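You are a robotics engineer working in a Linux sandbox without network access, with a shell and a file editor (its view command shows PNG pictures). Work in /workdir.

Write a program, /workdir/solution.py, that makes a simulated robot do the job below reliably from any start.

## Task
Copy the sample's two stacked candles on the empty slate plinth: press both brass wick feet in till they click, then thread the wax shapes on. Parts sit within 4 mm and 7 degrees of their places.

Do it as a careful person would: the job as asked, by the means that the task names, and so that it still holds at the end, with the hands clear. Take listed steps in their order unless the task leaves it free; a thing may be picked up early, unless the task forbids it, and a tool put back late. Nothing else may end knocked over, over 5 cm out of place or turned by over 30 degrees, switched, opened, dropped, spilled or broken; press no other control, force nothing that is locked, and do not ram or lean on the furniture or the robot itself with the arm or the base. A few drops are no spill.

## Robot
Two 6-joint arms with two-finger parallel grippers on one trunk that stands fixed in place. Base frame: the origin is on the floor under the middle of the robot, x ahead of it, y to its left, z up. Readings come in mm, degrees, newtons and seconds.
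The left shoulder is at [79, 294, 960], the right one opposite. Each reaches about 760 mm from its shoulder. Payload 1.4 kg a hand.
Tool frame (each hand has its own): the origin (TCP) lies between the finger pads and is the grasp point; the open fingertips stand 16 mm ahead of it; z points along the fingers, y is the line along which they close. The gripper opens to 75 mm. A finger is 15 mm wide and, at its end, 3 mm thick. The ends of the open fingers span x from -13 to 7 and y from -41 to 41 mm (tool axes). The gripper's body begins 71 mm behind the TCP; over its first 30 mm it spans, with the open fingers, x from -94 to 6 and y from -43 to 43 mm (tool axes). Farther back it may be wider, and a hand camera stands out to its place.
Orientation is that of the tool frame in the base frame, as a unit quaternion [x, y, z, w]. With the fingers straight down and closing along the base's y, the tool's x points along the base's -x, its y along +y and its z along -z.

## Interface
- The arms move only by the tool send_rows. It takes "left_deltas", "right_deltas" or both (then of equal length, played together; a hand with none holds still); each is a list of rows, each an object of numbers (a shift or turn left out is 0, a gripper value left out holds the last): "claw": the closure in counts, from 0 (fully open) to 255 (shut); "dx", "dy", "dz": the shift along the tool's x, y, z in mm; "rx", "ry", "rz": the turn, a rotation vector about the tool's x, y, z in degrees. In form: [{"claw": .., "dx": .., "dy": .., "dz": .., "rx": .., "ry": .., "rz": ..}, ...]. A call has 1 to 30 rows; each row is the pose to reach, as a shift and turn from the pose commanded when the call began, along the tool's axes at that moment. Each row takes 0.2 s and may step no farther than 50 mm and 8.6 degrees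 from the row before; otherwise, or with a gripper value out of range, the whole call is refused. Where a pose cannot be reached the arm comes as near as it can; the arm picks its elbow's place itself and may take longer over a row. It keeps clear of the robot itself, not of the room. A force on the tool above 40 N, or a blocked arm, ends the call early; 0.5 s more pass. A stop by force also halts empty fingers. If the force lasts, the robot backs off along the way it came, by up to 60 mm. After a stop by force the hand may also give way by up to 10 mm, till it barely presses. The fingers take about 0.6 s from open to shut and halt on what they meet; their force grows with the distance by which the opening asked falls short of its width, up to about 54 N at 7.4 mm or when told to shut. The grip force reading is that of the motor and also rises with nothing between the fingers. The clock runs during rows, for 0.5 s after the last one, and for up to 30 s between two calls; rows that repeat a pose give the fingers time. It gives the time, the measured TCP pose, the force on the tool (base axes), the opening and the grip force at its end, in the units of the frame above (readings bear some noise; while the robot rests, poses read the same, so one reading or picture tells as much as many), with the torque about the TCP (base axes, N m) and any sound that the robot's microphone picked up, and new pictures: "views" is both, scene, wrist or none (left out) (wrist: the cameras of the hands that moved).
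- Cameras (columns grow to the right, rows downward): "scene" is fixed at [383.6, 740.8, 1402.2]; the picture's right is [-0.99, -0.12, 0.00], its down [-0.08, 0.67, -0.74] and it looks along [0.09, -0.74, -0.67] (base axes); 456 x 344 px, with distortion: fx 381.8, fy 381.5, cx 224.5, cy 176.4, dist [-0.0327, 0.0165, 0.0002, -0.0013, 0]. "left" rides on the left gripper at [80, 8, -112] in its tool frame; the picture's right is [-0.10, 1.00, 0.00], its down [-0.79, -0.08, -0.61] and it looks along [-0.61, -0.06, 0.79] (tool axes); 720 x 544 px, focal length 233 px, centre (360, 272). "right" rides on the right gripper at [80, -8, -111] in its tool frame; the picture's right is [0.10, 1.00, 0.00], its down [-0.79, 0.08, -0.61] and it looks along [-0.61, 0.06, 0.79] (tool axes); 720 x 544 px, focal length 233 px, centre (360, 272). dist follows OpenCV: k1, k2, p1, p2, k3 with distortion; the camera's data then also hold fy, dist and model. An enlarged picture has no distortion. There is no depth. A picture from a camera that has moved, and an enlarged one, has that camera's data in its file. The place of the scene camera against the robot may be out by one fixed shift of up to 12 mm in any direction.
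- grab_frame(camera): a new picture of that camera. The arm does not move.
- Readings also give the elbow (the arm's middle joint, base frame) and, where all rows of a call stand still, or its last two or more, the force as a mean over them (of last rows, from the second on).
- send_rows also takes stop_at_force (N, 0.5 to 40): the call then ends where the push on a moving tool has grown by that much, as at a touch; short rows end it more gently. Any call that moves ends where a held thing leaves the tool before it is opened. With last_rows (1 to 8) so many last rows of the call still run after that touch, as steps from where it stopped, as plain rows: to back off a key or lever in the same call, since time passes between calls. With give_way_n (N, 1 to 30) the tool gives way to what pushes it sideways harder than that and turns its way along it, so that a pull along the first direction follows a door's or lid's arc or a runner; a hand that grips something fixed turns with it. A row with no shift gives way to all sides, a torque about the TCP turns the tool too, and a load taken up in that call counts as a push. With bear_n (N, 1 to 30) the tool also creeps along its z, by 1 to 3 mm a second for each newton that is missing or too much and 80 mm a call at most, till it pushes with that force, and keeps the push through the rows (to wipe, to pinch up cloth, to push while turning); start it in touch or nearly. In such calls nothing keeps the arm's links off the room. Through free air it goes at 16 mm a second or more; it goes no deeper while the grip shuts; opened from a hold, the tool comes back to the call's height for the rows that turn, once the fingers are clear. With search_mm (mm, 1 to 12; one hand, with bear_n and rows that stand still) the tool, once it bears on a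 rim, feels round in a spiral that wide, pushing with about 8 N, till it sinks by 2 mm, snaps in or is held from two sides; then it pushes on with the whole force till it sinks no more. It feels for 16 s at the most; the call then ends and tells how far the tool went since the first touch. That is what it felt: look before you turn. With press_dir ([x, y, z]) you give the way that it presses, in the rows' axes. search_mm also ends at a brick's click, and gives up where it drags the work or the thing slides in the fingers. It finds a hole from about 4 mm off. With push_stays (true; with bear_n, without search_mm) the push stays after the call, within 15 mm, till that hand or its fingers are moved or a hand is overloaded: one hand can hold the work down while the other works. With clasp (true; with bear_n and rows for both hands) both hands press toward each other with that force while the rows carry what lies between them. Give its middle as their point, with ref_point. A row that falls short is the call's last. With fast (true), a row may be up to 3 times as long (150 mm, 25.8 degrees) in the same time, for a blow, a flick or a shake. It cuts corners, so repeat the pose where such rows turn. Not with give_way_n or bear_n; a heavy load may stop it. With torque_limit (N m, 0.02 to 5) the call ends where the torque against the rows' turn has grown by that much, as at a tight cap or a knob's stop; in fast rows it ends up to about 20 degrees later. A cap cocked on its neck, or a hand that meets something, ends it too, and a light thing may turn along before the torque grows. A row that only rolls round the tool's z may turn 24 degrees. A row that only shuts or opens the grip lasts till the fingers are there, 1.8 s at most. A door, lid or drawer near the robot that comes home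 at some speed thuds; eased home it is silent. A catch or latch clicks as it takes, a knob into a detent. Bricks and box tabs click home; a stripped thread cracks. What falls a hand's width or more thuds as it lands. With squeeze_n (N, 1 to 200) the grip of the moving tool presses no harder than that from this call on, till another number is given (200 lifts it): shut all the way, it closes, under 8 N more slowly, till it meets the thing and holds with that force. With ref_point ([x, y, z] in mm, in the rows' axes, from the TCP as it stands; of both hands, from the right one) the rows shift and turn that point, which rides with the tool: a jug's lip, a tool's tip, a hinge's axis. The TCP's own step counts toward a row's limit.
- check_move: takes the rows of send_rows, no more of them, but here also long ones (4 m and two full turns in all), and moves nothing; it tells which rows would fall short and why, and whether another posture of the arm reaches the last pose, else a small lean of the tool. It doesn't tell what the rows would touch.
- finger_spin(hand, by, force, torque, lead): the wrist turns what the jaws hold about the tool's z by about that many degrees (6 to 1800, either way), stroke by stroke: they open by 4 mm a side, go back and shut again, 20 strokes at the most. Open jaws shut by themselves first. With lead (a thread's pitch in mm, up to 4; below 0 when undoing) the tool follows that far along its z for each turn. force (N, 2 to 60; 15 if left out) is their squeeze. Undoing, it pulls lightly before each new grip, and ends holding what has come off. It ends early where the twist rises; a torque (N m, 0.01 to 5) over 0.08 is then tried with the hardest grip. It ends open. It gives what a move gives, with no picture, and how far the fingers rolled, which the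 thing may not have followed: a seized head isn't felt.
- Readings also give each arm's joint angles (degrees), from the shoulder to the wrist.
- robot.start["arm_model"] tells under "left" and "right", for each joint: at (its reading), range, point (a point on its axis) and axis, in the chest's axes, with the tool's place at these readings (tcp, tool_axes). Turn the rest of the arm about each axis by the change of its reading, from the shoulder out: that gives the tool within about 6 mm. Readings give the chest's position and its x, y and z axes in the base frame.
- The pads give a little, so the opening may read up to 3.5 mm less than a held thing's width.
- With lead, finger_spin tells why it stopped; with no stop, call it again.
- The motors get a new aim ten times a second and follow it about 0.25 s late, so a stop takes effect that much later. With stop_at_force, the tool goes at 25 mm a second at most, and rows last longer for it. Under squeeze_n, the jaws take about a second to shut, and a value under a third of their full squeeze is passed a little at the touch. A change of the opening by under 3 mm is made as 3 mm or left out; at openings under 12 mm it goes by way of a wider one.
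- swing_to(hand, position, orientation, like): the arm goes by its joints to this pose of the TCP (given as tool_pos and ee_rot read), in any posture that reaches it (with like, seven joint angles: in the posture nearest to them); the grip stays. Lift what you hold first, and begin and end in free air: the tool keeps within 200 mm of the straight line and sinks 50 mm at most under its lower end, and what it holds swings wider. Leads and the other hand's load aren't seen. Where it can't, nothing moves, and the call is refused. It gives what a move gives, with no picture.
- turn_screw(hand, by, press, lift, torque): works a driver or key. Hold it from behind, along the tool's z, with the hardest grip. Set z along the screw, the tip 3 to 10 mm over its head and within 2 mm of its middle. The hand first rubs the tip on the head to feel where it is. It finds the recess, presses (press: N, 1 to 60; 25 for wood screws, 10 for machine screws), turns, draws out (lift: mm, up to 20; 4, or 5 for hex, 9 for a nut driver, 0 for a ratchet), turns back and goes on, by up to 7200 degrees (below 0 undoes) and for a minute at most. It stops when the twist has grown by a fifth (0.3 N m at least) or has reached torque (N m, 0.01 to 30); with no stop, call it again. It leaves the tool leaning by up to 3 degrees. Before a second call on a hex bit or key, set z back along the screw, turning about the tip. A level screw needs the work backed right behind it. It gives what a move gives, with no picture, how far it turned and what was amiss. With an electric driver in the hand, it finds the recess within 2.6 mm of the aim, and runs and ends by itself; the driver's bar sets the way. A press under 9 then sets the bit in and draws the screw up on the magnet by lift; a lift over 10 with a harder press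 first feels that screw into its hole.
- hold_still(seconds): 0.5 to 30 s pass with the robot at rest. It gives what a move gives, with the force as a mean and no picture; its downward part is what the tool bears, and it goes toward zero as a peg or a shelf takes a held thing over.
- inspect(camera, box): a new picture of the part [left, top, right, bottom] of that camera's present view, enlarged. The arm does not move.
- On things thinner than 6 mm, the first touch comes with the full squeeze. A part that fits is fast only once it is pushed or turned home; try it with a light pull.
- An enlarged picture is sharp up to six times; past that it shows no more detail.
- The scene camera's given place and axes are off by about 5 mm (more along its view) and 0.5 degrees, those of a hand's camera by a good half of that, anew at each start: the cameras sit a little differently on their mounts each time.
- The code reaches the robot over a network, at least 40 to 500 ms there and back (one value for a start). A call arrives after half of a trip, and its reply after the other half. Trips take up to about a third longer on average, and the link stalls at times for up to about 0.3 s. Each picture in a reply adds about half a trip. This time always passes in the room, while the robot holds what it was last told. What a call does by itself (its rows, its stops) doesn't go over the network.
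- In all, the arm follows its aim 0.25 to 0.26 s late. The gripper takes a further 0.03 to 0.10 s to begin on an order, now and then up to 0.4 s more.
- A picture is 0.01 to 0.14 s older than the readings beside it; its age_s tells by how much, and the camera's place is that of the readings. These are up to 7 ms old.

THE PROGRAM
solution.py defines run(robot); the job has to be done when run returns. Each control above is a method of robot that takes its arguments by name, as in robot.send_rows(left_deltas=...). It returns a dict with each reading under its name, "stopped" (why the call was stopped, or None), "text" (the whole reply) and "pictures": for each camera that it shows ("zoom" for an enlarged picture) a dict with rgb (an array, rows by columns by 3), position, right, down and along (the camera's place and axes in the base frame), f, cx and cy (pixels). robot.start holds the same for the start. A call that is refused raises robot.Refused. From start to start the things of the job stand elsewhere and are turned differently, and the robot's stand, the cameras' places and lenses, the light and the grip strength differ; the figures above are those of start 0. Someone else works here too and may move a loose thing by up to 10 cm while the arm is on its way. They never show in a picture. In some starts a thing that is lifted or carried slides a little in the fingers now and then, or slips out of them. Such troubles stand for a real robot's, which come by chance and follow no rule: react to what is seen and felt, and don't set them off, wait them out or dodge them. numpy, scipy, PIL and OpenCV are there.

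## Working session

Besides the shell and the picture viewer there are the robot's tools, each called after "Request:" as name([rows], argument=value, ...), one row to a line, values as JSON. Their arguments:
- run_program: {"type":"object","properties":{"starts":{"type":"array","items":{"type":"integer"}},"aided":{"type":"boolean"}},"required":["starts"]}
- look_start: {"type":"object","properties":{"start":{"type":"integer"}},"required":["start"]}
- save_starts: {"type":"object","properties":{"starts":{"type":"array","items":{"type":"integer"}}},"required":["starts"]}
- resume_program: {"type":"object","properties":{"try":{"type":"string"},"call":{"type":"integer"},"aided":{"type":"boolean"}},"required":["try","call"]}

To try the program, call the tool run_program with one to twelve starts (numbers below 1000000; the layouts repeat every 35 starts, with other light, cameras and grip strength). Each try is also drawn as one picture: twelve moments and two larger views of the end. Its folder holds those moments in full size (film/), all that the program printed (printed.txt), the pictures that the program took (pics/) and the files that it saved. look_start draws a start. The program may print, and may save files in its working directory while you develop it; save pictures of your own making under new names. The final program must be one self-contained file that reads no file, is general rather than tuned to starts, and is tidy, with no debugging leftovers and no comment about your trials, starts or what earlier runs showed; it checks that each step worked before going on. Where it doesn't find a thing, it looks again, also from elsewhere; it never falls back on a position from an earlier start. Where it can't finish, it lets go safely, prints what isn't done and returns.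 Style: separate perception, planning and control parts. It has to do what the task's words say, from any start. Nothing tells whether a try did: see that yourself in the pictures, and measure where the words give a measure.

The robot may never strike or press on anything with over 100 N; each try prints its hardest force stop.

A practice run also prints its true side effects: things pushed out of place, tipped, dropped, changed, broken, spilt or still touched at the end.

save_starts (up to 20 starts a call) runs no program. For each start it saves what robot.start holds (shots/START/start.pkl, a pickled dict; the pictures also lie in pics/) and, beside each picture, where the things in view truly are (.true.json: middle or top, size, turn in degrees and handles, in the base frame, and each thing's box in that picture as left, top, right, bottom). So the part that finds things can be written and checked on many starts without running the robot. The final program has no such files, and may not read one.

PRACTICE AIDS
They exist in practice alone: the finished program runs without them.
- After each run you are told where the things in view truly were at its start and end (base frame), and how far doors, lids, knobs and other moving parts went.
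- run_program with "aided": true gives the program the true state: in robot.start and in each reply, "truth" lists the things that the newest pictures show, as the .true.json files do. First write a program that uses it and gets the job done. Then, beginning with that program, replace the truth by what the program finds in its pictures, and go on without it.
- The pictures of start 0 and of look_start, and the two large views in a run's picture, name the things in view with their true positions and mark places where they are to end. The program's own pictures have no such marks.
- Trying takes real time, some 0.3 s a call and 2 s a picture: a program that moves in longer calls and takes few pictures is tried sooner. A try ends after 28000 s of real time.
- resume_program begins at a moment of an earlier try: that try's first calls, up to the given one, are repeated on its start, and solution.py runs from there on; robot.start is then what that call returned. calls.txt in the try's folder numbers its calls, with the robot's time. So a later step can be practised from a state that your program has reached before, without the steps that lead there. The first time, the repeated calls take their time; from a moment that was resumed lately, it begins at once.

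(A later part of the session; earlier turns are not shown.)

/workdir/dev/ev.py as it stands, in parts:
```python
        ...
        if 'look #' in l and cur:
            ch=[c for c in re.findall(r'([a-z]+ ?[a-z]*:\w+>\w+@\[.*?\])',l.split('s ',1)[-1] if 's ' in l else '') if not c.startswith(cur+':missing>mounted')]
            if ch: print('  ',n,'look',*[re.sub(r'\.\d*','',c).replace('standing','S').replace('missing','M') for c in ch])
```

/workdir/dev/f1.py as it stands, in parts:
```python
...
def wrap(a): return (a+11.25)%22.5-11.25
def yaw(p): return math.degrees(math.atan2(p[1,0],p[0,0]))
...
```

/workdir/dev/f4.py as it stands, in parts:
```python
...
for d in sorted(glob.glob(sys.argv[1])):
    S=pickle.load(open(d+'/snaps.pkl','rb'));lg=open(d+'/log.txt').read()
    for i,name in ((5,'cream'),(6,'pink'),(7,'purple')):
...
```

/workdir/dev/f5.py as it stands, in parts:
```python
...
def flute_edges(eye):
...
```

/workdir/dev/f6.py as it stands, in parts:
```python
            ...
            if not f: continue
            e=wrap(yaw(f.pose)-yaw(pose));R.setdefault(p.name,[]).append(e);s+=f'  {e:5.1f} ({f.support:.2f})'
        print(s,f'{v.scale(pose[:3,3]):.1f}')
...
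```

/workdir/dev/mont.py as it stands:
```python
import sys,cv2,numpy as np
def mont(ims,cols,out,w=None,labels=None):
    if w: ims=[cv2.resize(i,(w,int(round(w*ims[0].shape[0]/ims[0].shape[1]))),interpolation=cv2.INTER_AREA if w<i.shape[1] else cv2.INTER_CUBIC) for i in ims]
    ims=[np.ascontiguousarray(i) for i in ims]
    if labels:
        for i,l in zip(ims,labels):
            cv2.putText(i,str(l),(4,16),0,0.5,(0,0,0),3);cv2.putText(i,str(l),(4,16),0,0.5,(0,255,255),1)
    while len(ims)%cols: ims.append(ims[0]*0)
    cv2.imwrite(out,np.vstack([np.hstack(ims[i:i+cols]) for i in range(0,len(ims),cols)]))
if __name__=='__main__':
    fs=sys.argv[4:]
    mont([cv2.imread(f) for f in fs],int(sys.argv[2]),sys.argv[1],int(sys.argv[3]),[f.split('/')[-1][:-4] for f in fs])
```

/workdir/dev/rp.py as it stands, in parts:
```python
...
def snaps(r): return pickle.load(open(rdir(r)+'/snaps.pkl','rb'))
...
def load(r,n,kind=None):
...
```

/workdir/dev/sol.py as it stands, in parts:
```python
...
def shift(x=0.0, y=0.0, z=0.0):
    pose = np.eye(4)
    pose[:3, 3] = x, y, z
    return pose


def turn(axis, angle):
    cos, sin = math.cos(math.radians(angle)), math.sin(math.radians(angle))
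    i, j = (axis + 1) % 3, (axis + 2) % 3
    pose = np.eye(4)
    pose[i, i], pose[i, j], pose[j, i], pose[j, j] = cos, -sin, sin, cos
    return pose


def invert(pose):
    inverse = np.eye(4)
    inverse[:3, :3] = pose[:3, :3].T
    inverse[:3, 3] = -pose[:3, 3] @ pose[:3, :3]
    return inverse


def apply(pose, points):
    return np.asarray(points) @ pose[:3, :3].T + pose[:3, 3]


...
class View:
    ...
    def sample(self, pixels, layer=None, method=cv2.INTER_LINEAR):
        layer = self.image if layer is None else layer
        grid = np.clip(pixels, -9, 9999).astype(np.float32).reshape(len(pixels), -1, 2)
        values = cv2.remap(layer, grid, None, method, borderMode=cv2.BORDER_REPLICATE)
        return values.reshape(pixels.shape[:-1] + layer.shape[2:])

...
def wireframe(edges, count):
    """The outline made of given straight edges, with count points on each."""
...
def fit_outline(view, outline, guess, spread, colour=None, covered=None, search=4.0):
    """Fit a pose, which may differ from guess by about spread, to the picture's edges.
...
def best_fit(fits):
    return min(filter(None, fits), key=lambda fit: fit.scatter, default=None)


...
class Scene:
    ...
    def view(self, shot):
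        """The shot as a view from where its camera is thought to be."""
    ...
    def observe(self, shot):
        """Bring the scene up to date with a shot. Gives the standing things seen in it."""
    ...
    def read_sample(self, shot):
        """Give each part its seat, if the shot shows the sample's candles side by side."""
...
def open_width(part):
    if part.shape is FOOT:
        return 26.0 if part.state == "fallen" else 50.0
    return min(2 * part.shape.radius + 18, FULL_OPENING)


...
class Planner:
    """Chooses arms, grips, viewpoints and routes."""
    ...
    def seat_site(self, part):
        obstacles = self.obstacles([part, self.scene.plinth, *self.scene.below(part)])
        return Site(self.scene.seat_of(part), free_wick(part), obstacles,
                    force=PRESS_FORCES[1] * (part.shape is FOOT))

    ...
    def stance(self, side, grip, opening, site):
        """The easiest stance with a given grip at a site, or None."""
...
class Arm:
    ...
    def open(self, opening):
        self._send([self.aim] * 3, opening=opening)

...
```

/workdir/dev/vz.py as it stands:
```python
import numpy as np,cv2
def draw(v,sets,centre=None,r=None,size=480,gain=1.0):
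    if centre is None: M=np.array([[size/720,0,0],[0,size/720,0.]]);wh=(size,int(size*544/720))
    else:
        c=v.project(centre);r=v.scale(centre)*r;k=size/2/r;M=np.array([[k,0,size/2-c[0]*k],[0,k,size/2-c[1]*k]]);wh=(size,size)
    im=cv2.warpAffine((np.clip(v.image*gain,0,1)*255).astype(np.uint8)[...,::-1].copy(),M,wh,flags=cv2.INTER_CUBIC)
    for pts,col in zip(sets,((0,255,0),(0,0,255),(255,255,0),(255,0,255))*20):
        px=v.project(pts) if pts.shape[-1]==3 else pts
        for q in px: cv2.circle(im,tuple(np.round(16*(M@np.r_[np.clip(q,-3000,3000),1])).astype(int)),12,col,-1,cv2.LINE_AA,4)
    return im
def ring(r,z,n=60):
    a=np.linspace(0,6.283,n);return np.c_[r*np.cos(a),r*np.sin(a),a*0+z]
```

```bash
cd /workdir/dev && cat > f7.py <<'EOF'
from f5 import *
# flute fit on the look after letting go, and on the sample, with one edge set
E=[];ES=[]
for d in sorted(glob.glob(sys.argv[1])):
  r=d.split('/')[-1].replace('_start','.');s=r
  for l in open(d+'/log.txt'):
    if 'rosette:missing>mounted' in l:
        n=int(l.split()[0]);sc,sh,_=load(r,n,'observe');p=[p for p in sc.wax[3:6] if p.name+':missing>mounted' in l][0]
        sc.observe(sh);v=sc.view(sh);T=[t for t in sh.truth if t['name'].replace(' wax','')==p.name];P=[t for t in sh.truth if 'plinth' in t['name']]
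        fits=[]
        for ph in np.arange(0,22.5,22.5/5):
            g=p.pose@turn(Z,ph);fits.append(fit_outline(v,wireframe(flute_edges(apply(invert(g),v.eye)),2),g,np.array([1.5,1.5,1.5,1,1,4]),search=1.5))
        f=best_fit(fits)
        if T and P: e=wrap(yaw(f.pose)-yaw(sc.plinth.pose)-T[0]['yaw']+P[0]['yaw']);E.append(e);s+=f'  {e:5.1f} ({f.support:.2f})'
    if 'read #' in l and 'True' in l:
        n=int(l.split()[0]);sc,sh,_=load(r,n,'read');v=sc.view(sh);sc.read_sample(sh)
        for p in sc.wax[3:6]:
            pose=sc.sample.pose@shift(*p.seat);fits=[]
            for ph in np.arange(0,22.5,22.5/5):
                g=pose@turn(Z,ph);fits.append(fit_outline(v,wireframe(flute_edges(apply(invert(g),v.eye)),2),g,np.array([1.5,1.5,1.5,1,1,4]),search=1.5))
            f=best_fit(fits);e=wrap(yaw(f.pose)-yaw(pose));ES.append(e);s+=f'  {e:5.1f} ({f.support:.2f})'
        s+=' |'
  print(s)
print(np.std(E),np.abs(E).max(),np.std(ES),np.abs(ES).max())
EOF
python3 f7.py '/workdir/runs/03[23]_*'; python3 - <<'EOF'
from rp import *
for (n,k),s in snaps('33.77').items():
    if 270<n<330: print(n,k,[(t['centre'],t['yaw'],t['tilt']) for t in s['truth'] if 'purple' in t['name'] or 'orange' in t['name']])
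EOF
```

```text
032.54    0.2 (0.71)    0.1 (0.84)    0.1 (0.64) |    0.1 (0.97)   -0.5 (0.71)   -0.5 (0.80)
032.58    0.3 (0.72)   -0.0 (0.87)    0.0 (0.61) |    0.8 (0.91)    0.4 (0.90)    0.8 (0.94)
032.59    0.2 (0.70)   -0.1 (0.81)   -0.0 (0.69) |    0.2 (0.92)   -0.1 (0.81)    0.2 (0.93)
032.60    0.1 (0.65)    0.0 (0.75)   -0.1 (0.66) |    0.1 (0.89)    0.5 (0.90)   -0.5 (0.91)
032.61   -0.0 (0.83)   -0.2 (0.89)   -0.1 (0.75) |   -0.3 (0.91)   -0.0 (0.84)   -0.9 (0.89)
032.62    0.3 (0.68)   -0.0 (0.82)    0.2 (0.67) |    0.1 (0.92)   -0.3 (0.88)   -0.3 (0.93)
032.63    0.1 (0.81)   -0.0 (0.87)    0.0 (0.68) |   -0.3 (0.92)   -0.3 (0.90)   -0.8 (0.96)
032.64    0.2 (0.79)    0.1 (0.89)   -0.0 (0.79) |   -0.2 (0.91)   -0.4 (0.87)   -0.6 (0.96)
032.65    0.0 (0.67)    0.0 (0.81)   -0.0 (0.72) |    0.2 (0.90)   -0.2 (0.73)   -0.0 (0.90)
032.66    0.2 (0.75)    0.0 (0.82)   -0.3 (0.76) |    0.1 (0.87)   -0.7 (0.87)   -0.1 (0.86)
032.67   -0.1 (0.79)   -0.1 (0.84)   -0.2 (0.69) |   -0.4 (0.91)   -0.1 (0.84)   -0.2 (0.84)
032.68    0.1 (0.72)    0.0 (0.83)    0.2 (0.74) |    0.7 (0.96)    0.5 (0.81)    0.1 (0.89)
033.69    0.2 (0.80)   -0.1 (0.84)    0.1 (0.73) |    0.1 (0.87)    0.3 (0.88)   -0.3 (0.92)
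033.70    0.1 (0.78)    0.0 (0.82)    0.3 (0.61) |   -0.1 (0.94)   -0.5 (0.87)   -0.4 (0.91)
033.71    0.0 (0.71)    0.0 (0.84)    0.1 (0.72) |    0.4 (0.95)    0.0 (0.82)    0.6 (0.90)
033.72    0.1 (0.71)   -0.0 (0.82)   -0.3 (0.72) |    0.2 (0.95)   -0.7 (0.87)    0.2 (0.94)
033.73   -0.2 (0.76)   -0.2 (0.87)   -0.1 (0.69) |   -0.8 (0.90)    0.2 (0.95)    0.0 (0.94)
033.74    0.3 (0.70)   -0.0 (0.82)    0.2 (0.71) |    0.3 (0.90)    0.3 (0.90)    0.2 (0.88)
033.75   -0.1 (0.79)   -0.0 (0.82)   -0.3 (0.62) |    0.3 (0.90)   -0.1 (0.81)   -0.3 (0.85)
033.76    0.3 (0.72)   -0.0 (0.85)    0.1 (0.73) |    0.4 (0.94)    0.6 (0.90)    0.3 (0.87)
033.77    0.1 (0.82)   -0.0 (0.84)    0.0 (0.71) |    0.1 (0.92)   -0.5 (0.84)    0.1 (0.91)
033.78    0.1 (0.76)    0.2 (0.86)   -0.0 (0.70) |   -0.8 (0.91)   -0.5 (0.84)   -0.9 (0.92)
033.79   -0.1 (0.79)   -0.0 (0.91)   -0.4 (0.72) |    0.2 (0.95)    0.1 (0.92)    0.3 (0.93)
033.80    0.2 (0.69)   -0.1 (0.82)    0.1 (0.73) |    0.5 (0.94)   -0.0 (0.83)   -0.5 (0.93)
0.4125111642373105 0.9020722344936871 0.15200136731723446 0.41327954406601464
274 grip [([404.0, -93.0, 800.0], -132.0, 0), ([405.0, -95.0, 934.0], -66.0, 0)]
275 observe [([404.0, -93.0, 800.0], -132.0, 0), ([405.0, -95.0, 934.0], -66.0, 0)]
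278 grip [([404.0, -93.0, 800.0], -132.0, 0), ([405.0, -93.0, 932.0], -66.0, 0)]
279 observe [([404.0, -93.0, 800.0], -132.0, 0), ([405.0, -93.0, 932.0], -66.0, 0)]
287 observe [([404.0, -93.0, 800.0], -132.0, 0), ([404.0, -92.0, 824.0], -60.0, 0)]
292 observe [([404.0, -93.0, 800.0], -132.0, 0), ([404.0, -92.0, 824.0], -60.0, 0)]
296 observe [([404.0, -93.0, 800.0], -132.0, 0), ([404.0, -92.0, 824.0], -60.0, 0)]
304 grip [([404.0, -93.0, 800.0], -132.0, 0), ([404.0, -92.0, 824.0], -60.0, 0)]
305 observe [([404.0, -93.0, 800.0], -132.0, 0), ([404.0, -92.0, 824.0], -60.0, 0)]
308 grip [([404.0, -93.0, 800.0], -132.0, 0), ([404.0, -92.0, 824.0], -60.0, 0)]
309 observe [([404.0, -93.0, 800.0], -132.0, 0), ([404.0, -92.0, 824.0], -60.0, 0)]
321 observe [([404.0, -93.0, 800.0], -132.0, 0), ([404.0, -92.0, 824.0], -60.0, 0)]
323 observe [([404.0, -93.0, 800.0], -132.0, 0), ([404.0, -92.0, 824.0], -60.0, 0)]
327 observe [([404.0, -93.0, 800.0], -132.0, 0), ([404.0, -92.0, 824.0], -60.0, 0)]
```

```bash
cd /workdir/dev && cat > f8.py <<'EOF'
from rp import *
done=set();out=[]
for d in sorted(glob.glob(sys.argv[1]))[::-1]:
  r=d.split('/')[-1].replace('_start','.');lay=int(r.split('.')[1])%35
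  for (n,kind),s in snaps(r).items():
    if kind=='grip' and s['args'][0] in (5,6,7):
        last=max(m for (m,k),t in snaps(r).items() if k=='grip' and t['args'][0]==s['args'][0])
        if n!=last or (lay,s['args'][0]) in done: continue
        done.add((lay,s['args'][0]));sc,sh,(p,g)=load(r,n,kind);pl=Planner(sc);site=pl.seat_site(p);e=[]
        for ph in np.arange(0,22.5,2.25):
            site.attitudes=[turn(Z,ph+22.5*i) for i in range(16)];st=pl.stance(sh.side,g,open_width(p),site);e.append(st.ease if st else -9)
        out.append((round(min(e),2),round(max(e),2),r,p.name[:4]))
print(len(out));print(' '.join(f'{a:.2f}/{b:.2f}:{r}{n}' for a,b,r,n in sorted(out)[:25]))
EOF
python3 f8.py '/workdir/runs/03[123]_*'
```

```text
101
-9.00/0.30:032.54crea -9.00/0.88:032.63crea -0.21/0.60:033.73crea 0.10/0.88:033.79crea 0.22/0.89:033.77crea 0.28/0.88:031.56crea 0.28/0.88:033.77pink 0.34/0.89:031.49pink 0.36/0.96:032.66purp 0.37/0.86:032.65crea 0.52/0.92:032.60purp 0.53/0.89:032.58crea 0.55/0.85:032.54pink 0.61/0.90:031.50purp 0.62/0.93:031.55crea 0.66/0.92:033.78crea 0.67/0.91:033.73pink 0.68/0.99:033.76pink 0.71/0.88:033.70crea 0.72/0.89:032.62crea 0.77/0.81:032.63pink 0.80/0.97:032.65purp 0.83/0.99:033.75purp 0.85/1.00:031.55purp 0.87/0.90:031.46crea
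```

```bash
cd /workdir && wc -l src/*.py && cat src/a_head.py src/b_robot.py src/c_vision.py
```

```text
   98 src/a_head.py
  205 src/b_robot.py
  310 src/c_vision.py
  162 src/d_filter.py
  409 src/e_scene.py
  410 src/g_plan.py
  179 src/h_control.py
  324 src/j_job.py
 2097 total
"""Copy the sample's two stacked candles onto the empty slate plinth.

The hand cameras find the parts by colour and outline. One Kalman filter keeps the
map of the table together with the errors of both arms, so that poses can be
planned and reached as they truly are. Lengths are in mm, angles in degrees.

Sections: geometry, the robot, the parts, perception, planning, control, the job.
"""

import math
from contextlib import suppress
from dataclasses import dataclass, replace
from functools import cache, cached_property
from itertools import islice, product
from operator import itemgetter

import cv2
import numpy as np
from scipy.linalg import solve_triangular
from scipy.ndimage import gaussian_filter1d, maximum_filter1d
from scipy.spatial.transform import Rotation


class Setback(Exception):
    """A step did not work, but may be tried again."""


class Blocked(Setback):
    """The hand, or what it holds, has met something."""


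class Unfinished(Exception):
    """The job cannot be finished."""


# ======================================================================================
# Geometry: poses are 4 x 4 matrices
# ======================================================================================

X, Y, Z = 0, 1, 2
UP = np.array([0.0, 0.0, 1.0])


def shift(x=0.0, y=0.0, z=0.0):
    pose = np.eye(4)
    pose[:3, 3] = x, y, z
    return pose


def turn(axis, angle):
    cos, sin = math.cos(math.radians(angle)), math.sin(math.radians(angle))
    i, j = (axis + 1) % 3, (axis + 2) % 3
    pose = np.eye(4)
    pose[i, i], pose[i, j], pose[j, i], pose[j, j] = cos, -sin, sin, cos
    return pose


def invert(pose):
    inverse = np.eye(4)
    inverse[:3, :3] = pose[:3, :3].T
    inverse[:3, 3] = -pose[:3, 3] @ pose[:3, :3]
    return inverse


def apply(pose, points):
    return np.asarray(points) @ pose[:3, :3].T + pose[:3, 3]


def nudged(pose, step):
    """The pose shifted by step[:3] and turned about its origin by step[3:]."""
    moved = shift(*(pose[:3, 3] + step[:3]))
    moved[:3, :3] = cv2.Rodrigues(np.radians(step[3:]))[0] @ pose[:3, :3]
    return moved


def step_between(start, goal):
    """The step that nudges start onto goal."""
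    rotation = Rotation.from_matrix(goal[:3, :3] @ start[:3, :3].T)
    return np.r_[goal[:3, 3] - start[:3, 3], rotation.as_rotvec(degrees=True)]


def norm(vectors):
    return np.linalg.norm(vectors, axis=-1)


def unit(vectors):
    return vectors / np.maximum(norm(vectors), 1e-9)[..., None]


def lean_of(pose):
    """The angle between the pose's z axis and the vertical."""
    return math.degrees(math.acos(np.clip(pose[Z, Z], -1, 1)))


def lattice(*axes):
    return np.array(list(product(*axes)), float)


# ======================================================================================
# The robot
# ======================================================================================

SIDES = {"left": 1, "right": -1}
SHOULDER = {side: shift(60, 300 * sign, 960) for side, sign in SIDES.items()}
SHOULDER_OFFSET, UPPER_ARM, FOREARM, WRIST_LINK = 20.0, 264.0, 252.25, 74.0
FOREARM_BEND = 13.76
WRIST_TO_TCP = shift(44.0, 0.0, 166.3)
JOINT_AXES = (Z, Y, Y, Y, X, Z)
JOINT_RANGE = np.array([[-140, 140], [-25, 116], [28, 155], [-86, 86], [-86, 86], [-116, 116]])
LINK_WEIGHTS = np.array([0.0, 11.8, 9.3, 3.9, 0.0, 7.8])  # N, lumped at each link's end
HAND_CENTRE = np.array([-44.0, 0.0, -100.0])
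JOINT_GIVE = np.degrees(1 / np.array([80, 80, 80, 10, 10, 10]))  # per N m
FULL_OPENING = 75.0
GRIP_POINT = np.array([0.0, 0.0, 6.0])  # where a held part's axis crosses the pads
FINGERTIP_CORNERS = lattice((-6, 6), (0,), (14,))
PALM, PALM_EDGE = -64.0, 6.0  # the gripper's body lies behind this z and this x
TRUNK = np.array([-60.0, 0.0, 865.0])
SHELF = lattice((-100, 160), (-450, 450), (810, 865))  # the robot's own, under its shoulders

# Straight edges of a fingertip in tool axes, y counted from its pad.
FINGERTIP_EDGES = np.array([
    [(6.0, 3.1, 12.2), (6.3, 7.2, -13.0)],
    [(6.0, -0.1, 13.2), (6.0, 3.1, 13.2)],
    [(6.0, -0.1, 13.2), (-5.7, -0.1, 13.2)],
    [(-5.7, -0.1, 13.2), (-26.8, 0.3, -10.8)],
])


def joint_frames(joints):
    """The frames of the six joints and of the TCP, seen from the shoulder."""
    links = (
        np.eye(4),
        shift(x=SHOULDER_OFFSET),
        shift(z=UPPER_ARM) @ turn(Y, -FOREARM_BEND),
        shift(z=FOREARM) @ turn(Y, FOREARM_BEND),
        shift(z=WRIST_LINK),
        np.eye(4),
    )
    frames = [np.eye(4)]
    for link, axis, angle in zip(links, JOINT_AXES, joints):
        frames.append(frames[-1] @ link @ turn(axis, angle))
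    return np.array(frames[1:] + [frames[-1] @ WRIST_TO_TCP])


def joints_for(pose):
    """Elbow-up joint angles for a TCP pose seen from the shoulder.

    Beyond the arm's reach the elbow comes out straight, at the end of its range.
    """
    x, y, z = pose[:3, 3] - pose[:3, :3] @ WRIST_TO_TCP[:3, 3]
    heading = math.atan2(y, x)
    hand = turn(Z, -math.degrees(heading)) @ pose
    pitch = math.atan2(hand[X, Z], hand[Z, Z]) % math.tau
    out = math.hypot(x, y) - SHOULDER_OFFSET - WRIST_LINK * math.sin(pitch)
    up = z - WRIST_LINK * math.cos(pitch)
    cosine = (out**2 + up**2 - UPPER_ARM**2 - FOREARM**2) / (2 * UPPER_ARM * FOREARM)
    bend = math.acos(max(-1.0, min(1.0, cosine)))
    shoulder = math.atan2(out, up) - math.atan2(
        FOREARM * math.sin(bend), UPPER_ARM + FOREARM * math.cos(bend))
    elbow = bend + math.radians(FOREARM_BEND)
    yaw = -math.asin(max(-1.0, min(1.0, hand[Y, Z])))
    roll = math.atan2(hand[Y, X], hand[Y, Y])
    return np.degrees([heading, shoulder, elbow, pitch - shoulder - elbow, yaw, roll])


def joint_axes(frames):
    return frames[np.arange(6), :3, JOINT_AXES]


def gravity_torques(joints):
    """What the arm's own weight puts on each joint, in N m."""
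    frames = joint_frames(joints)
    ends = np.vstack([frames[1:6, :3, 3], apply(frames[6], HAND_CENTRE)])
    levers = np.array([LINK_WEIGHTS[i:] @ (ends[i:] - frames[i, :3, 3]) for i in range(6)])
    return (np.cross(levers, -UP) * joint_axes(frames)).sum(axis=1) / 1000


def joint_torques(joints, force):
    """What each joint exerts for a force at the TCP, in N m."""
    frames = joint_frames(joints)
    return np.cross(joint_axes(frames), frames[6, :3, 3] - frames[:6, :3, 3]) @ force / 1000


def hand_pose(position, heading, lean):
    """A TCP pose with level jaws, the fingers leaning from straight down towards heading."""
    return shift(*position) @ turn(Z, heading) @ turn(Y, 180 - lean)


# ======================================================================================
# The parts
# ======================================================================================

TABLE = 740.0
PLINTH_SIZE = np.array([200.0, 96.0, 20.0])
SOCKETS = (-52.0, 52.0)  # along the plinth, whose name plate faces its -y
SOCKET_FLOOR = 15.0
WICK_HEIGHT = 142.0


@dataclass(frozen=True)
class Shape:
    """A convex solid of revolution standing on its origin."""

    name: str
    profile: tuple  # (radius, height) from the bottom up

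    @cached_property
    def cloud(self):
        angles = np.linspace(0, math.tau, 64, endpoint=False)
        return np.array([(r * math.cos(a), r * math.sin(a), z)
                         for r, z in self.profile for a in angles])

    @property
    def radius(self):
        return max(r for r, _ in self.profile)

    @property
    def height(self):
        return self.profile[-1][1]

    @property
    def reversible(self):
        """Whether the shape is the same either way up."""
        return self not in (CONE, FOOT)


DISC = Shape("disc", ((25.5, 0), (27, 1.5), (27, 14.5), (25.5, 16)))
ROSETTE = Shape("rosette", ((21.9, 0), (23.4, 1.5), (23.4, 16.5), (21.9, 18)))
SAUCER = Shape("saucer", ((13, 0), (25, 7), (25, 15), (13, 22)))
BALL = Shape("ball", ((11.75, 0), (16.25, 4.6), (18.5, 10.5), (19, 15),
                      (18.5, 19.5), (16.25, 25.4), (11.75, 30)))
CONE = Shape("cone", ((16, 0), (17, 1), (17, 10), (6.5, 26)))
FOOT = Shape("wick foot", ((21, 0), (22, 1), (22, 13), (21, 14)))
FOOT_TOP = FOOT.cloud[FOOT.cloud[:, Z] > 10]
PLINTH_CLOUD = np.vstack([lattice((-1, 1), (-1, 1), (-1, 1)) * (PLINTH_SIZE / 2 - bevel)
                          for bevel in 0.5 * (1 - np.eye(3))]) + UP * PLINTH_SIZE / 2

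WAX_SHAPES = (
    ("red", DISC), ("yellow", DISC), ("teal", DISC),
    ("cream", ROSETTE), ("pink", ROSETTE), ("purple", ROSETTE),
    ("green", SAUCER), ("cream", SAUCER),
    ("orange", BALL), ("red", BALL), ("blue", CONE),
)

# Hue, saturation and value ranges in a picture balanced so that the table top is WOOD.
WOOD = np.array([0.75, 0.62, 0.45], np.float32)
COLOURS = {
    "red": ((-10, 13), (0.47, 1), (0.2, 2)),
    "pink": ((-25, 8), (0.18, 0.43), (0.4, 2)),
    "orange": ((15, 28), (0.54, 1), (0.3, 2)),
    "yellow": ((36, 56), (0.54, 1), (0.35, 2)),
    "brass": ((30, 56), (0.52, 1), (0.2, 2)),
    "green": ((80, 140), (0.2, 1), (0.15, 2)),
    "teal": ((150, 195), (0.26, 1), (0.15, 2)),
    "blue": ((205, 235), (0.26, 1), (0.2, 2)),
    "purple": ((260, 312), (0.23, 1), (0.18, 2)),
    "cream": ((28, 65), (0.08, 0.28), (0.62, 2)),
    "pale": ((24, 70), (0.04, 0.36), (0.33, 2)),
    "slate": ((0, 360), (0, 0.18), (0.08, 0.55)),
    "wood": ((26, 39), (0.22, 0.51), (0.35, 1.2)),
}
IN_ANY_LIGHT = {"cream": "pale"}


@dataclass(eq=False)
class Thing:
    """A part or a plinth, and what is known of where it is."""

    name: str
    colour: str
    shape: Shape = None  # a plinth has none
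    pose: np.ndarray = None  # None until it is found
    state: str = "missing"  # or "standing" (on the table), "fallen", "held", "mounted"
    seat: np.ndarray = None  # where on the plinth it belongs

    @property
    def cloud(self):
        return self.shape.cloud if self.shape else PLINTH_CLOUD

    @property
    def height(self):
        return WICK_HEIGHT if self.shape is FOOT else self.cloud[:, Z].max()

    @property
    def middle(self):
        return apply(self.pose, self.cloud.mean(axis=0))

    @property
    def position(self):
        return footing(self.cloud, self.pose)


def footing(cloud, pose):
    """The point under a cloud's middle that is level with its lowest point."""
    points = apply(pose, cloud)
    return np.r_[points[:, :2].mean(axis=0), points[:, Z].min()]


def resting(part, tilt):
    """The pose of a part that is tilted towards x and rests over the origin."""
    return shift(*-footing(part.cloud, turn(Y, tilt))) @ turn(Y, tilt)


# ======================================================================================
# Perception: measuring in one picture
# ======================================================================================


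def wood_colour(rgb):
    """The table top's colour in a picture, or None if too little of it shows."""
    pixels = rgb[::4, ::4].astype(np.float32)
    hue, saturation, value = cv2.split(cv2.cvtColor(pixels / 255, cv2.COLOR_RGB2HSV))
    wood = (hue > 18) & (hue < 55) & (saturation > 0.2) & (saturation < 0.6) & (value > 0.3)
    return np.median(pixels[wood], axis=0) if wood.mean() > 0.15 else None


class View:
    """A colour-balanced picture with its lens and its camera's pose."""

    def __init__(self, picture, wood, pose):
        self.image = picture["rgb"].astype(np.float32) * (WOOD / wood)
        self.focal = picture["f"]
        self.centre = np.array([picture["cx"], picture["cy"]]) - 0.5
        self.pose = pose
        self.hand = self.blank()  # the pixels that the camera's own hand covers

    @property
    def eye(self):
        return self.pose[:3, 3]

    @cached_property
    def hsv(self):
        return cv2.cvtColor(cv2.GaussianBlur(self.image, (0, 0), 0.9), cv2.COLOR_RGB2HSV)

    def blank(self):
        return np.zeros(self.image.shape[:2], np.uint8)

    def depth(self, points):
        return (points - self.eye) @ self.pose[:3, Z]

    def scale(self, point):
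        """Pixels per mm at a point."""
        return self.focal / max(self.depth(point), 20.0)

    def overlooks(self, points, slant):
        """Which points are near, or at most slant times as far off as they lie below."""
        farthest = np.maximum(slant * (self.eye[Z] - points[..., Z]), 220)
        return (self.depth(points) > 30) & (norm(points - self.eye) < farthest)

    def project(self, points):
        local = (points - self.eye) @ self.pose[:3, :3]
        return local[..., :2] / np.maximum(local[..., 2:], 1.0) * self.focal + self.centre

    def on_level(self, pixel, height):
        """Where the ray through a pixel comes down to a height, or None."""
        ray = self.pose[:3, :3] @ np.r_[(pixel - self.centre) / self.focal, 1]
        return self.eye + ray * (height - self.eye[Z]) / ray[Z] if ray[Z] < -0.1 else None

    def slopes(self, points, normals):
        """Pixels that points move along their normals, per mm that they move in space."""
        local = (points - self.eye) @ self.pose[:3, :3]
        depth = np.maximum(local[:, 2:], 1.0)
        inward = (normals * local[:, :2]).sum(axis=1, keepdims=True) / depth
        return np.hstack([normals, -inward]) * self.focal / depth @ self.pose[:3, :3].T

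    def sample(self, pixels, layer=None, method=cv2.INTER_LINEAR):
        layer = self.image if layer is None else layer
        grid = np.clip(pixels, -9, 9999).astype(np.float32).reshape(len(pixels), -1, 2)
        values = cv2.remap(layer, grid, None, method, borderMode=cv2.BORDER_REPLICATE)
        return values.reshape(pixels.shape[:-1] + layer.shape[2:])

    def shows(self, pixels, covered=None):
        """Which pixels lie in the picture and are not covered."""
        covered = self.hand if covered is None else covered
        inside = ((pixels > 3) & (pixels < np.array(covered.shape[::-1]) - 4)).all(axis=-1)
        return inside & (self.sample(pixels, covered, cv2.INTER_NEAREST) == 0)

    def coloured(self, colour, pixels=None):
        """Which of the pixels, or of the whole picture, have a named colour."""
        hsv = self.hsv if pixels is None else self.sample(pixels, self.hsv, cv2.INTER_NEAREST)
        (first, last), (dull, vivid), (dark, light) = COLOURS[colour]
        hue, saturation, value = np.moveaxis(hsv, -1, 0)
        return (((hue - first) % 360 <= last - first) & (saturation >= dull)
                & (saturation <= vivid) & (value >= dark) & (value <= light))

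    def paint(self, mask, points, margin=2):
        """Add the silhouette of a convex cloud to a mask."""
        if self.depth(points).max() > 10:
            pixels = np.clip(self.project(points), -20000, 20000)
            hull = cv2.convexHull(np.round(pixels).astype(np.int32))
            cv2.fillConvexPoly(mask, hull, 1)
            if margin:
                cv2.polylines(mask, [hull], True, 1, 2 * margin)
        return mask


@dataclass
class Fit:
    """An outline fitted to a picture."""

    pose: np.ndarray
    points: np.ndarray  # on the outline, in the thing's own frame
    pixels: np.ndarray  # the edges found for them
    normals: np.ndarray
    seen: float  # the share of the outline that is in view
    support: float  # the share of that which lies on an edge
    scatter: float  # how far the edges lie from the outline, in pixels


def silhouette(cloud, count):
    """The outline of a convex cloud, as a function of the view and the cloud's pose."""

    def outline(view, pose):
        pixels = view.project(apply(pose, cloud))
        first = cv2.convexHull(pixels.astype(np.float32), returnPoints=False)[:, 0]
        second = np.roll(first, -1)
        rays = unit(apply(pose, cloud[first]) - view.eye)
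        ends = np.r_[0, np.cumsum(norm(np.roll(rays, -1, axis=0) - rays))]
        along = np.interp((np.arange(count) + 0.5) / count * ends[-1], ends, range(len(ends)))
        first, second = first[along.astype(int)], second[along.astype(int)]
        points = cloud[first] + (cloud[second] - cloud[first]) * (along % 1)[:, None]
        return points, unit(pixels[second] - pixels[first])[:, ::-1] * (1, -1)

    return outline


def wireframe(edges, count):
    """The outline made of given straight edges, with count points on each."""
    shares = ((np.arange(count) + 0.5) / count)[:, None, None]
    points = (edges[:, 0] * (1 - shares) + edges[:, 1] * shares).reshape(-1, 3)
    ahead = points + 0.1 * np.tile(unit(edges[:, 1] - edges[:, 0]), (count, 1))

    def outline(view, pose):
        along = view.project(apply(pose, ahead)) - view.project(apply(pose, points))
        return points, unit(along)[:, ::-1] * (1, -1)

    return outline


def edge_profiles(view, pixels, normals, reach, colour):
    """Offsets along the normals, the contrast at each, and its merit as a colour's border."""
    offsets = np.arange(-math.ceil(reach) - 4, math.ceil(reach) + 4.1, 0.5)
    grid = pixels[:, None] + normals[:, None] * offsets[:, None]
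    across = (normals[:, ::-1] * (1, -1))[:, None]
    values = np.mean([view.sample(grid + k * across) for k in (-1.2, 0, 1.2)], axis=0)
    change = 2 * gaussian_filter1d(values, 1.5, axis=1, order=1)
    grey = change.mean(axis=2, keepdims=True)
    contrast = np.hypot(grey[..., 0], 1.5 * norm(change - grey))
    merit = contrast**2 / (contrast**2 + 0.02**2)
    if colour:
        inside = view.coloured(colour, grid).astype(float)
        merit *= 0.6 + 0.2 * np.roll(inside, 5, axis=1) - 0.4 * np.roll(inside, -5, axis=1)
    return offsets, contrast, merit


def nearest_edges(profiles, expected, reach):
    """For each profile, the offset of the best edge near the expected one, if there is any."""
    offsets, contrast, merit = profiles
    before, middle, after = contrast[:, :-2], contrast[:, 1:-1], contrast[:, 2:]
    distance = (offsets[1:-1] - np.reshape(expected, (-1, 1))) / reach
    peaks = (middle >= before) & (middle > after) & (middle > 0.01) & (abs(distance) < 1.3)
    score = peaks * merit[:, 1:-1] * np.exp(-distance**2)
    best = np.arange(len(score)), score.argmax(axis=1)
    curve = np.minimum(before[best] - 2 * middle[best] + after[best], -1e-9)
    return offsets[best[1] + 1] + 0.25 * (before[best] - after[best]) / curve, score[best] > 0


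def best_slide(profiles, normals, visible, reach, swell):
    """The offsets by which an outline, slid and swollen as a whole, meets most edges."""
    offsets, _, merit = profiles
    steps = np.linspace(-reach, reach, 15)
    slides = lattice(steps, steps, np.linspace(-swell, swell, 5))
    moves = slides[:, :2] @ normals.T + slides[:, 2:]
    columns = np.clip(np.round(2 * (moves - offsets[0])).astype(int), 0, len(offsets) - 1)
    merit = maximum_filter1d(merit, 1 + 2 * round(reach / 7), axis=1) * visible[:, None]
    totals = merit[np.arange(len(normals)), columns].sum(axis=1)
    return moves[np.argmax(totals * (1 - 0.05 * (norm(slides) / reach)**2))]


def fit_outline(view, outline, guess, spread, colour=None, covered=None, search=4.0):
    """Fit a pose, which may differ from guess by about spread, to the picture's edges.

    Edges are sought up to search mm from the guess. Gives None if too little shows.
    """
    if view.depth(guess[:3, 3]) < 30:
        return None
    scale = view.scale(guess[:3, 3])
    reach, tolerance = max(search * scale, 2.5), max(0.35 * scale, 0.7)
    step, pose = np.zeros(6), guess
    for width in (reach, reach / 3, 0, 0):
        points, normals = outline(view, pose)
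        placed = apply(pose, points)
        pixels = view.project(placed)
        visible = view.shows(pixels, covered) & (view.depth(placed) > 20)
        if visible.sum() < 12:
            return None
        profiles = edge_profiles(view, pixels, normals, 1.3 * width + 2 * tolerance, colour)
        expected = best_slide(profiles, normals, visible, width, width / 4) if width else 0.0
        offsets, found = nearest_edges(profiles, expected, 2 * tolerance + width / 7)
        found &= visible
        offsets = np.where(found, offsets, 0.0)
        slopes = view.slopes(placed, normals)
        jacobian = np.hstack([slopes, np.radians(np.cross(placed - pose[:3, 3], slopes))])
        stiffness, errors = 1 / np.maximum(spread, 1e-3)**2, offsets - expected
        for _ in range(4):
            weights = found * 4 / (tolerance**2 + 2 * errors**2)
            change = np.linalg.solve(jacobian.T * weights @ jacobian + np.diag(stiffness),
                                     jacobian.T * weights @ offsets - stiffness * step)
            errors = offsets - jacobian @ change
        step = step + change
        pose = nudged(guess, step)
    good = found & (abs(errors) < 1.3 * tolerance)
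    scatter = np.minimum(np.where(found, abs(errors), np.inf), 2 * tolerance)[visible].mean()
    return Fit(pose, points[good], (pixels + normals * offsets[:, None])[good], normals[good],
               visible.mean(), good.sum() / visible.sum(), scatter)


def best_fit(fits):
    return min(filter(None, fits), key=lambda fit: fit.scatter, default=None)


def both_fingers(points, opening):
    """Points of one finger, y counted from its pad, put on each of the two fingers."""
    points = points + (0, opening / 2, 0)
    return points, points * (1, -1, 1)


def paint_hand(view, tool, opening):
    """Mark the pixels that the camera's own gripper covers."""
    tip = np.vstack([lattice((7, -7), (-0.5, 4), (14,)), lattice((7, -30), (-0.5, 8), (-12,))])
    root = np.vstack([tip[4:], lattice((7, -90), (-0.5,), (-68,)), [(7, 34, -56), (7, 34, -70)]])
    body = lattice((7, -60), (-55, 55), (-61, -130))
    for cloud in (*both_fingers(tip, opening), *both_fingers(root, opening), body):
        view.paint(view.hand, apply(tool, cloud))


def fit_fingertips(view, tool, opening):
    """Fit the tool's position to the fingertips in its own camera's picture."""
    outline = wireframe(np.vstack(both_fingers(FINGERTIP_EDGES, opening)), 8)
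    return best_fit(fit_outline(view, outline, shift(*(view.pose[:3, Z] * depth)) @ tool,
                                np.array([6, 6, 6, 0, 0, 0]), search=8) for depth in (-6, 0, 6))


def colour_share(view, cloud, colour, covered):
    """The share of a cloud's uncovered silhouette that has a colour."""
    points = cloud[::max(len(cloud) // 50, 1) | 1]
    middle = cloud.mean(axis=0)
    pixels = view.project(np.vstack([middle + k * (points - middle) for k in (0.4, 0.6, 0.8)]))
    visible = view.shows(pixels, covered)
    matching = view.coloured(IN_ANY_LIGHT.get(colour, colour), pixels)
    return (matching & visible).sum() / max(visible.sum(), 1)


def hole_darkness(view, shape, pose, axes):
    """How much darker than its rim a shape's hole is, for some axes through the shape's middle."""
    faces = apply(pose, UP * shape.height / 2) + axes[:, None] * shape.height / 2
    aside = unit(np.cross(axes[:, None], faces - view.eye))
    angles = np.linspace(0, math.tau, 12, endpoint=False)[:, None]
    ring = np.cos(angles) * aside + np.sin(angles) * np.cross(axes[:, None], aside)
    hole, rim = (view.sample(view.project(faces + points)).max(axis=2)
                 for points in (1.5 * ring - 1.2 * axes[:, None], 5.5 * ring))
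    return 1 - hole.mean(axis=1) / np.median(rim, axis=1)


def axis_evidence(view, part, pose):
    """How plainly, from 0 to 1, a part's hole or wick shows where a pose puts it."""
    sight = unit(pose[:3, 3] - view.eye)
    aside = unit(np.cross(pose[:3, Z], sight))
    if part.shape is FOOT:
        lengths = np.arange(8, 50, 3)[:, None]
        lines = [apply(pose, UP * (FOOT.height + lengths)) + aside * (offset + slant * lengths)
                 for offset, slant in product((-1, 0, 1), np.linspace(-0.12, 0.12, 9))]
        left, middle, right = (view.sample(view.project(np.array(lines) + aside * step))
                               for step in (-3, 0, 3))
        ridge = np.sqrt(np.maximum(((middle - left) * (middle - right)).sum(axis=2), 0))
        return min(np.median(ridge, axis=1).max() / 0.08, 1)
    axis = -np.sign(pose[:3, Z] @ sight) * pose[:3, Z]
    return np.clip(2.5 * hole_darkness(view, part.shape, pose, axis[None])[0], 0, 1)


def turned_to_hole(view, shape, pose):
    """A fitted pose, with the axis put through the hole where the outline is a plain circle."""
    middle = apply(pose, UP * shape.height / 2)
    sight = unit(view.eye - middle)
    if shape is not BALL or abs(pose[:3, Z] @ sight) < 0.53:
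        return pose
    aside, offsets = unit(np.cross(sight, view.pose[:3, Y])), np.linspace(-0.87, 0.87, 70)
    across = lattice(offsets, offsets) @ (aside, np.cross(sight, aside))
    across = across[norm(across) < offsets[-1]]
    axes = across + np.sqrt(1 - norm(across)**2)[:, None] * sight
    darkness = hole_darkness(view, shape, pose, axes)
    if darkness.max() < 0.3:
        return pose
    axis = unit(np.maximum(darkness - 0.7 * darkness.max(), 0) @ axes)
    axis *= np.sign(pose[:3, Z] @ sight)
    angle = math.degrees(math.acos(min(pose[:3, Z] @ axis, 1)))
    return nudged(pose, np.r_[(pose[:3, Z] - axis) * shape.height / 2,
                              angle * unit(np.cross(pose[:3, Z], axis))])


def colour_spots(view, colour, covered):
    """Places on the table where the picture shows a part-sized patch of a colour."""
    mask = (view.coloured(colour) & (covered == 0)).astype(np.uint8)
    mask = cv2.morphologyEx(mask, cv2.MORPH_OPEN, np.ones((3, 3)))
    mask = cv2.morphologyEx(mask, cv2.MORPH_CLOSE, np.ones((5, 5)))
    _, _, stats, centres = cv2.connectedComponentsWithStats(mask)
    for area, centre in zip(stats[1:, cv2.CC_STAT_AREA], centres[1:]):
        spot = view.on_level(centre, TABLE + 10)
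        if (spot is not None and view.overlooks(spot, 2.2)
                and area > 50 and 250 < area / view.scale(spot)**2 < 6000):
            yield spot
```

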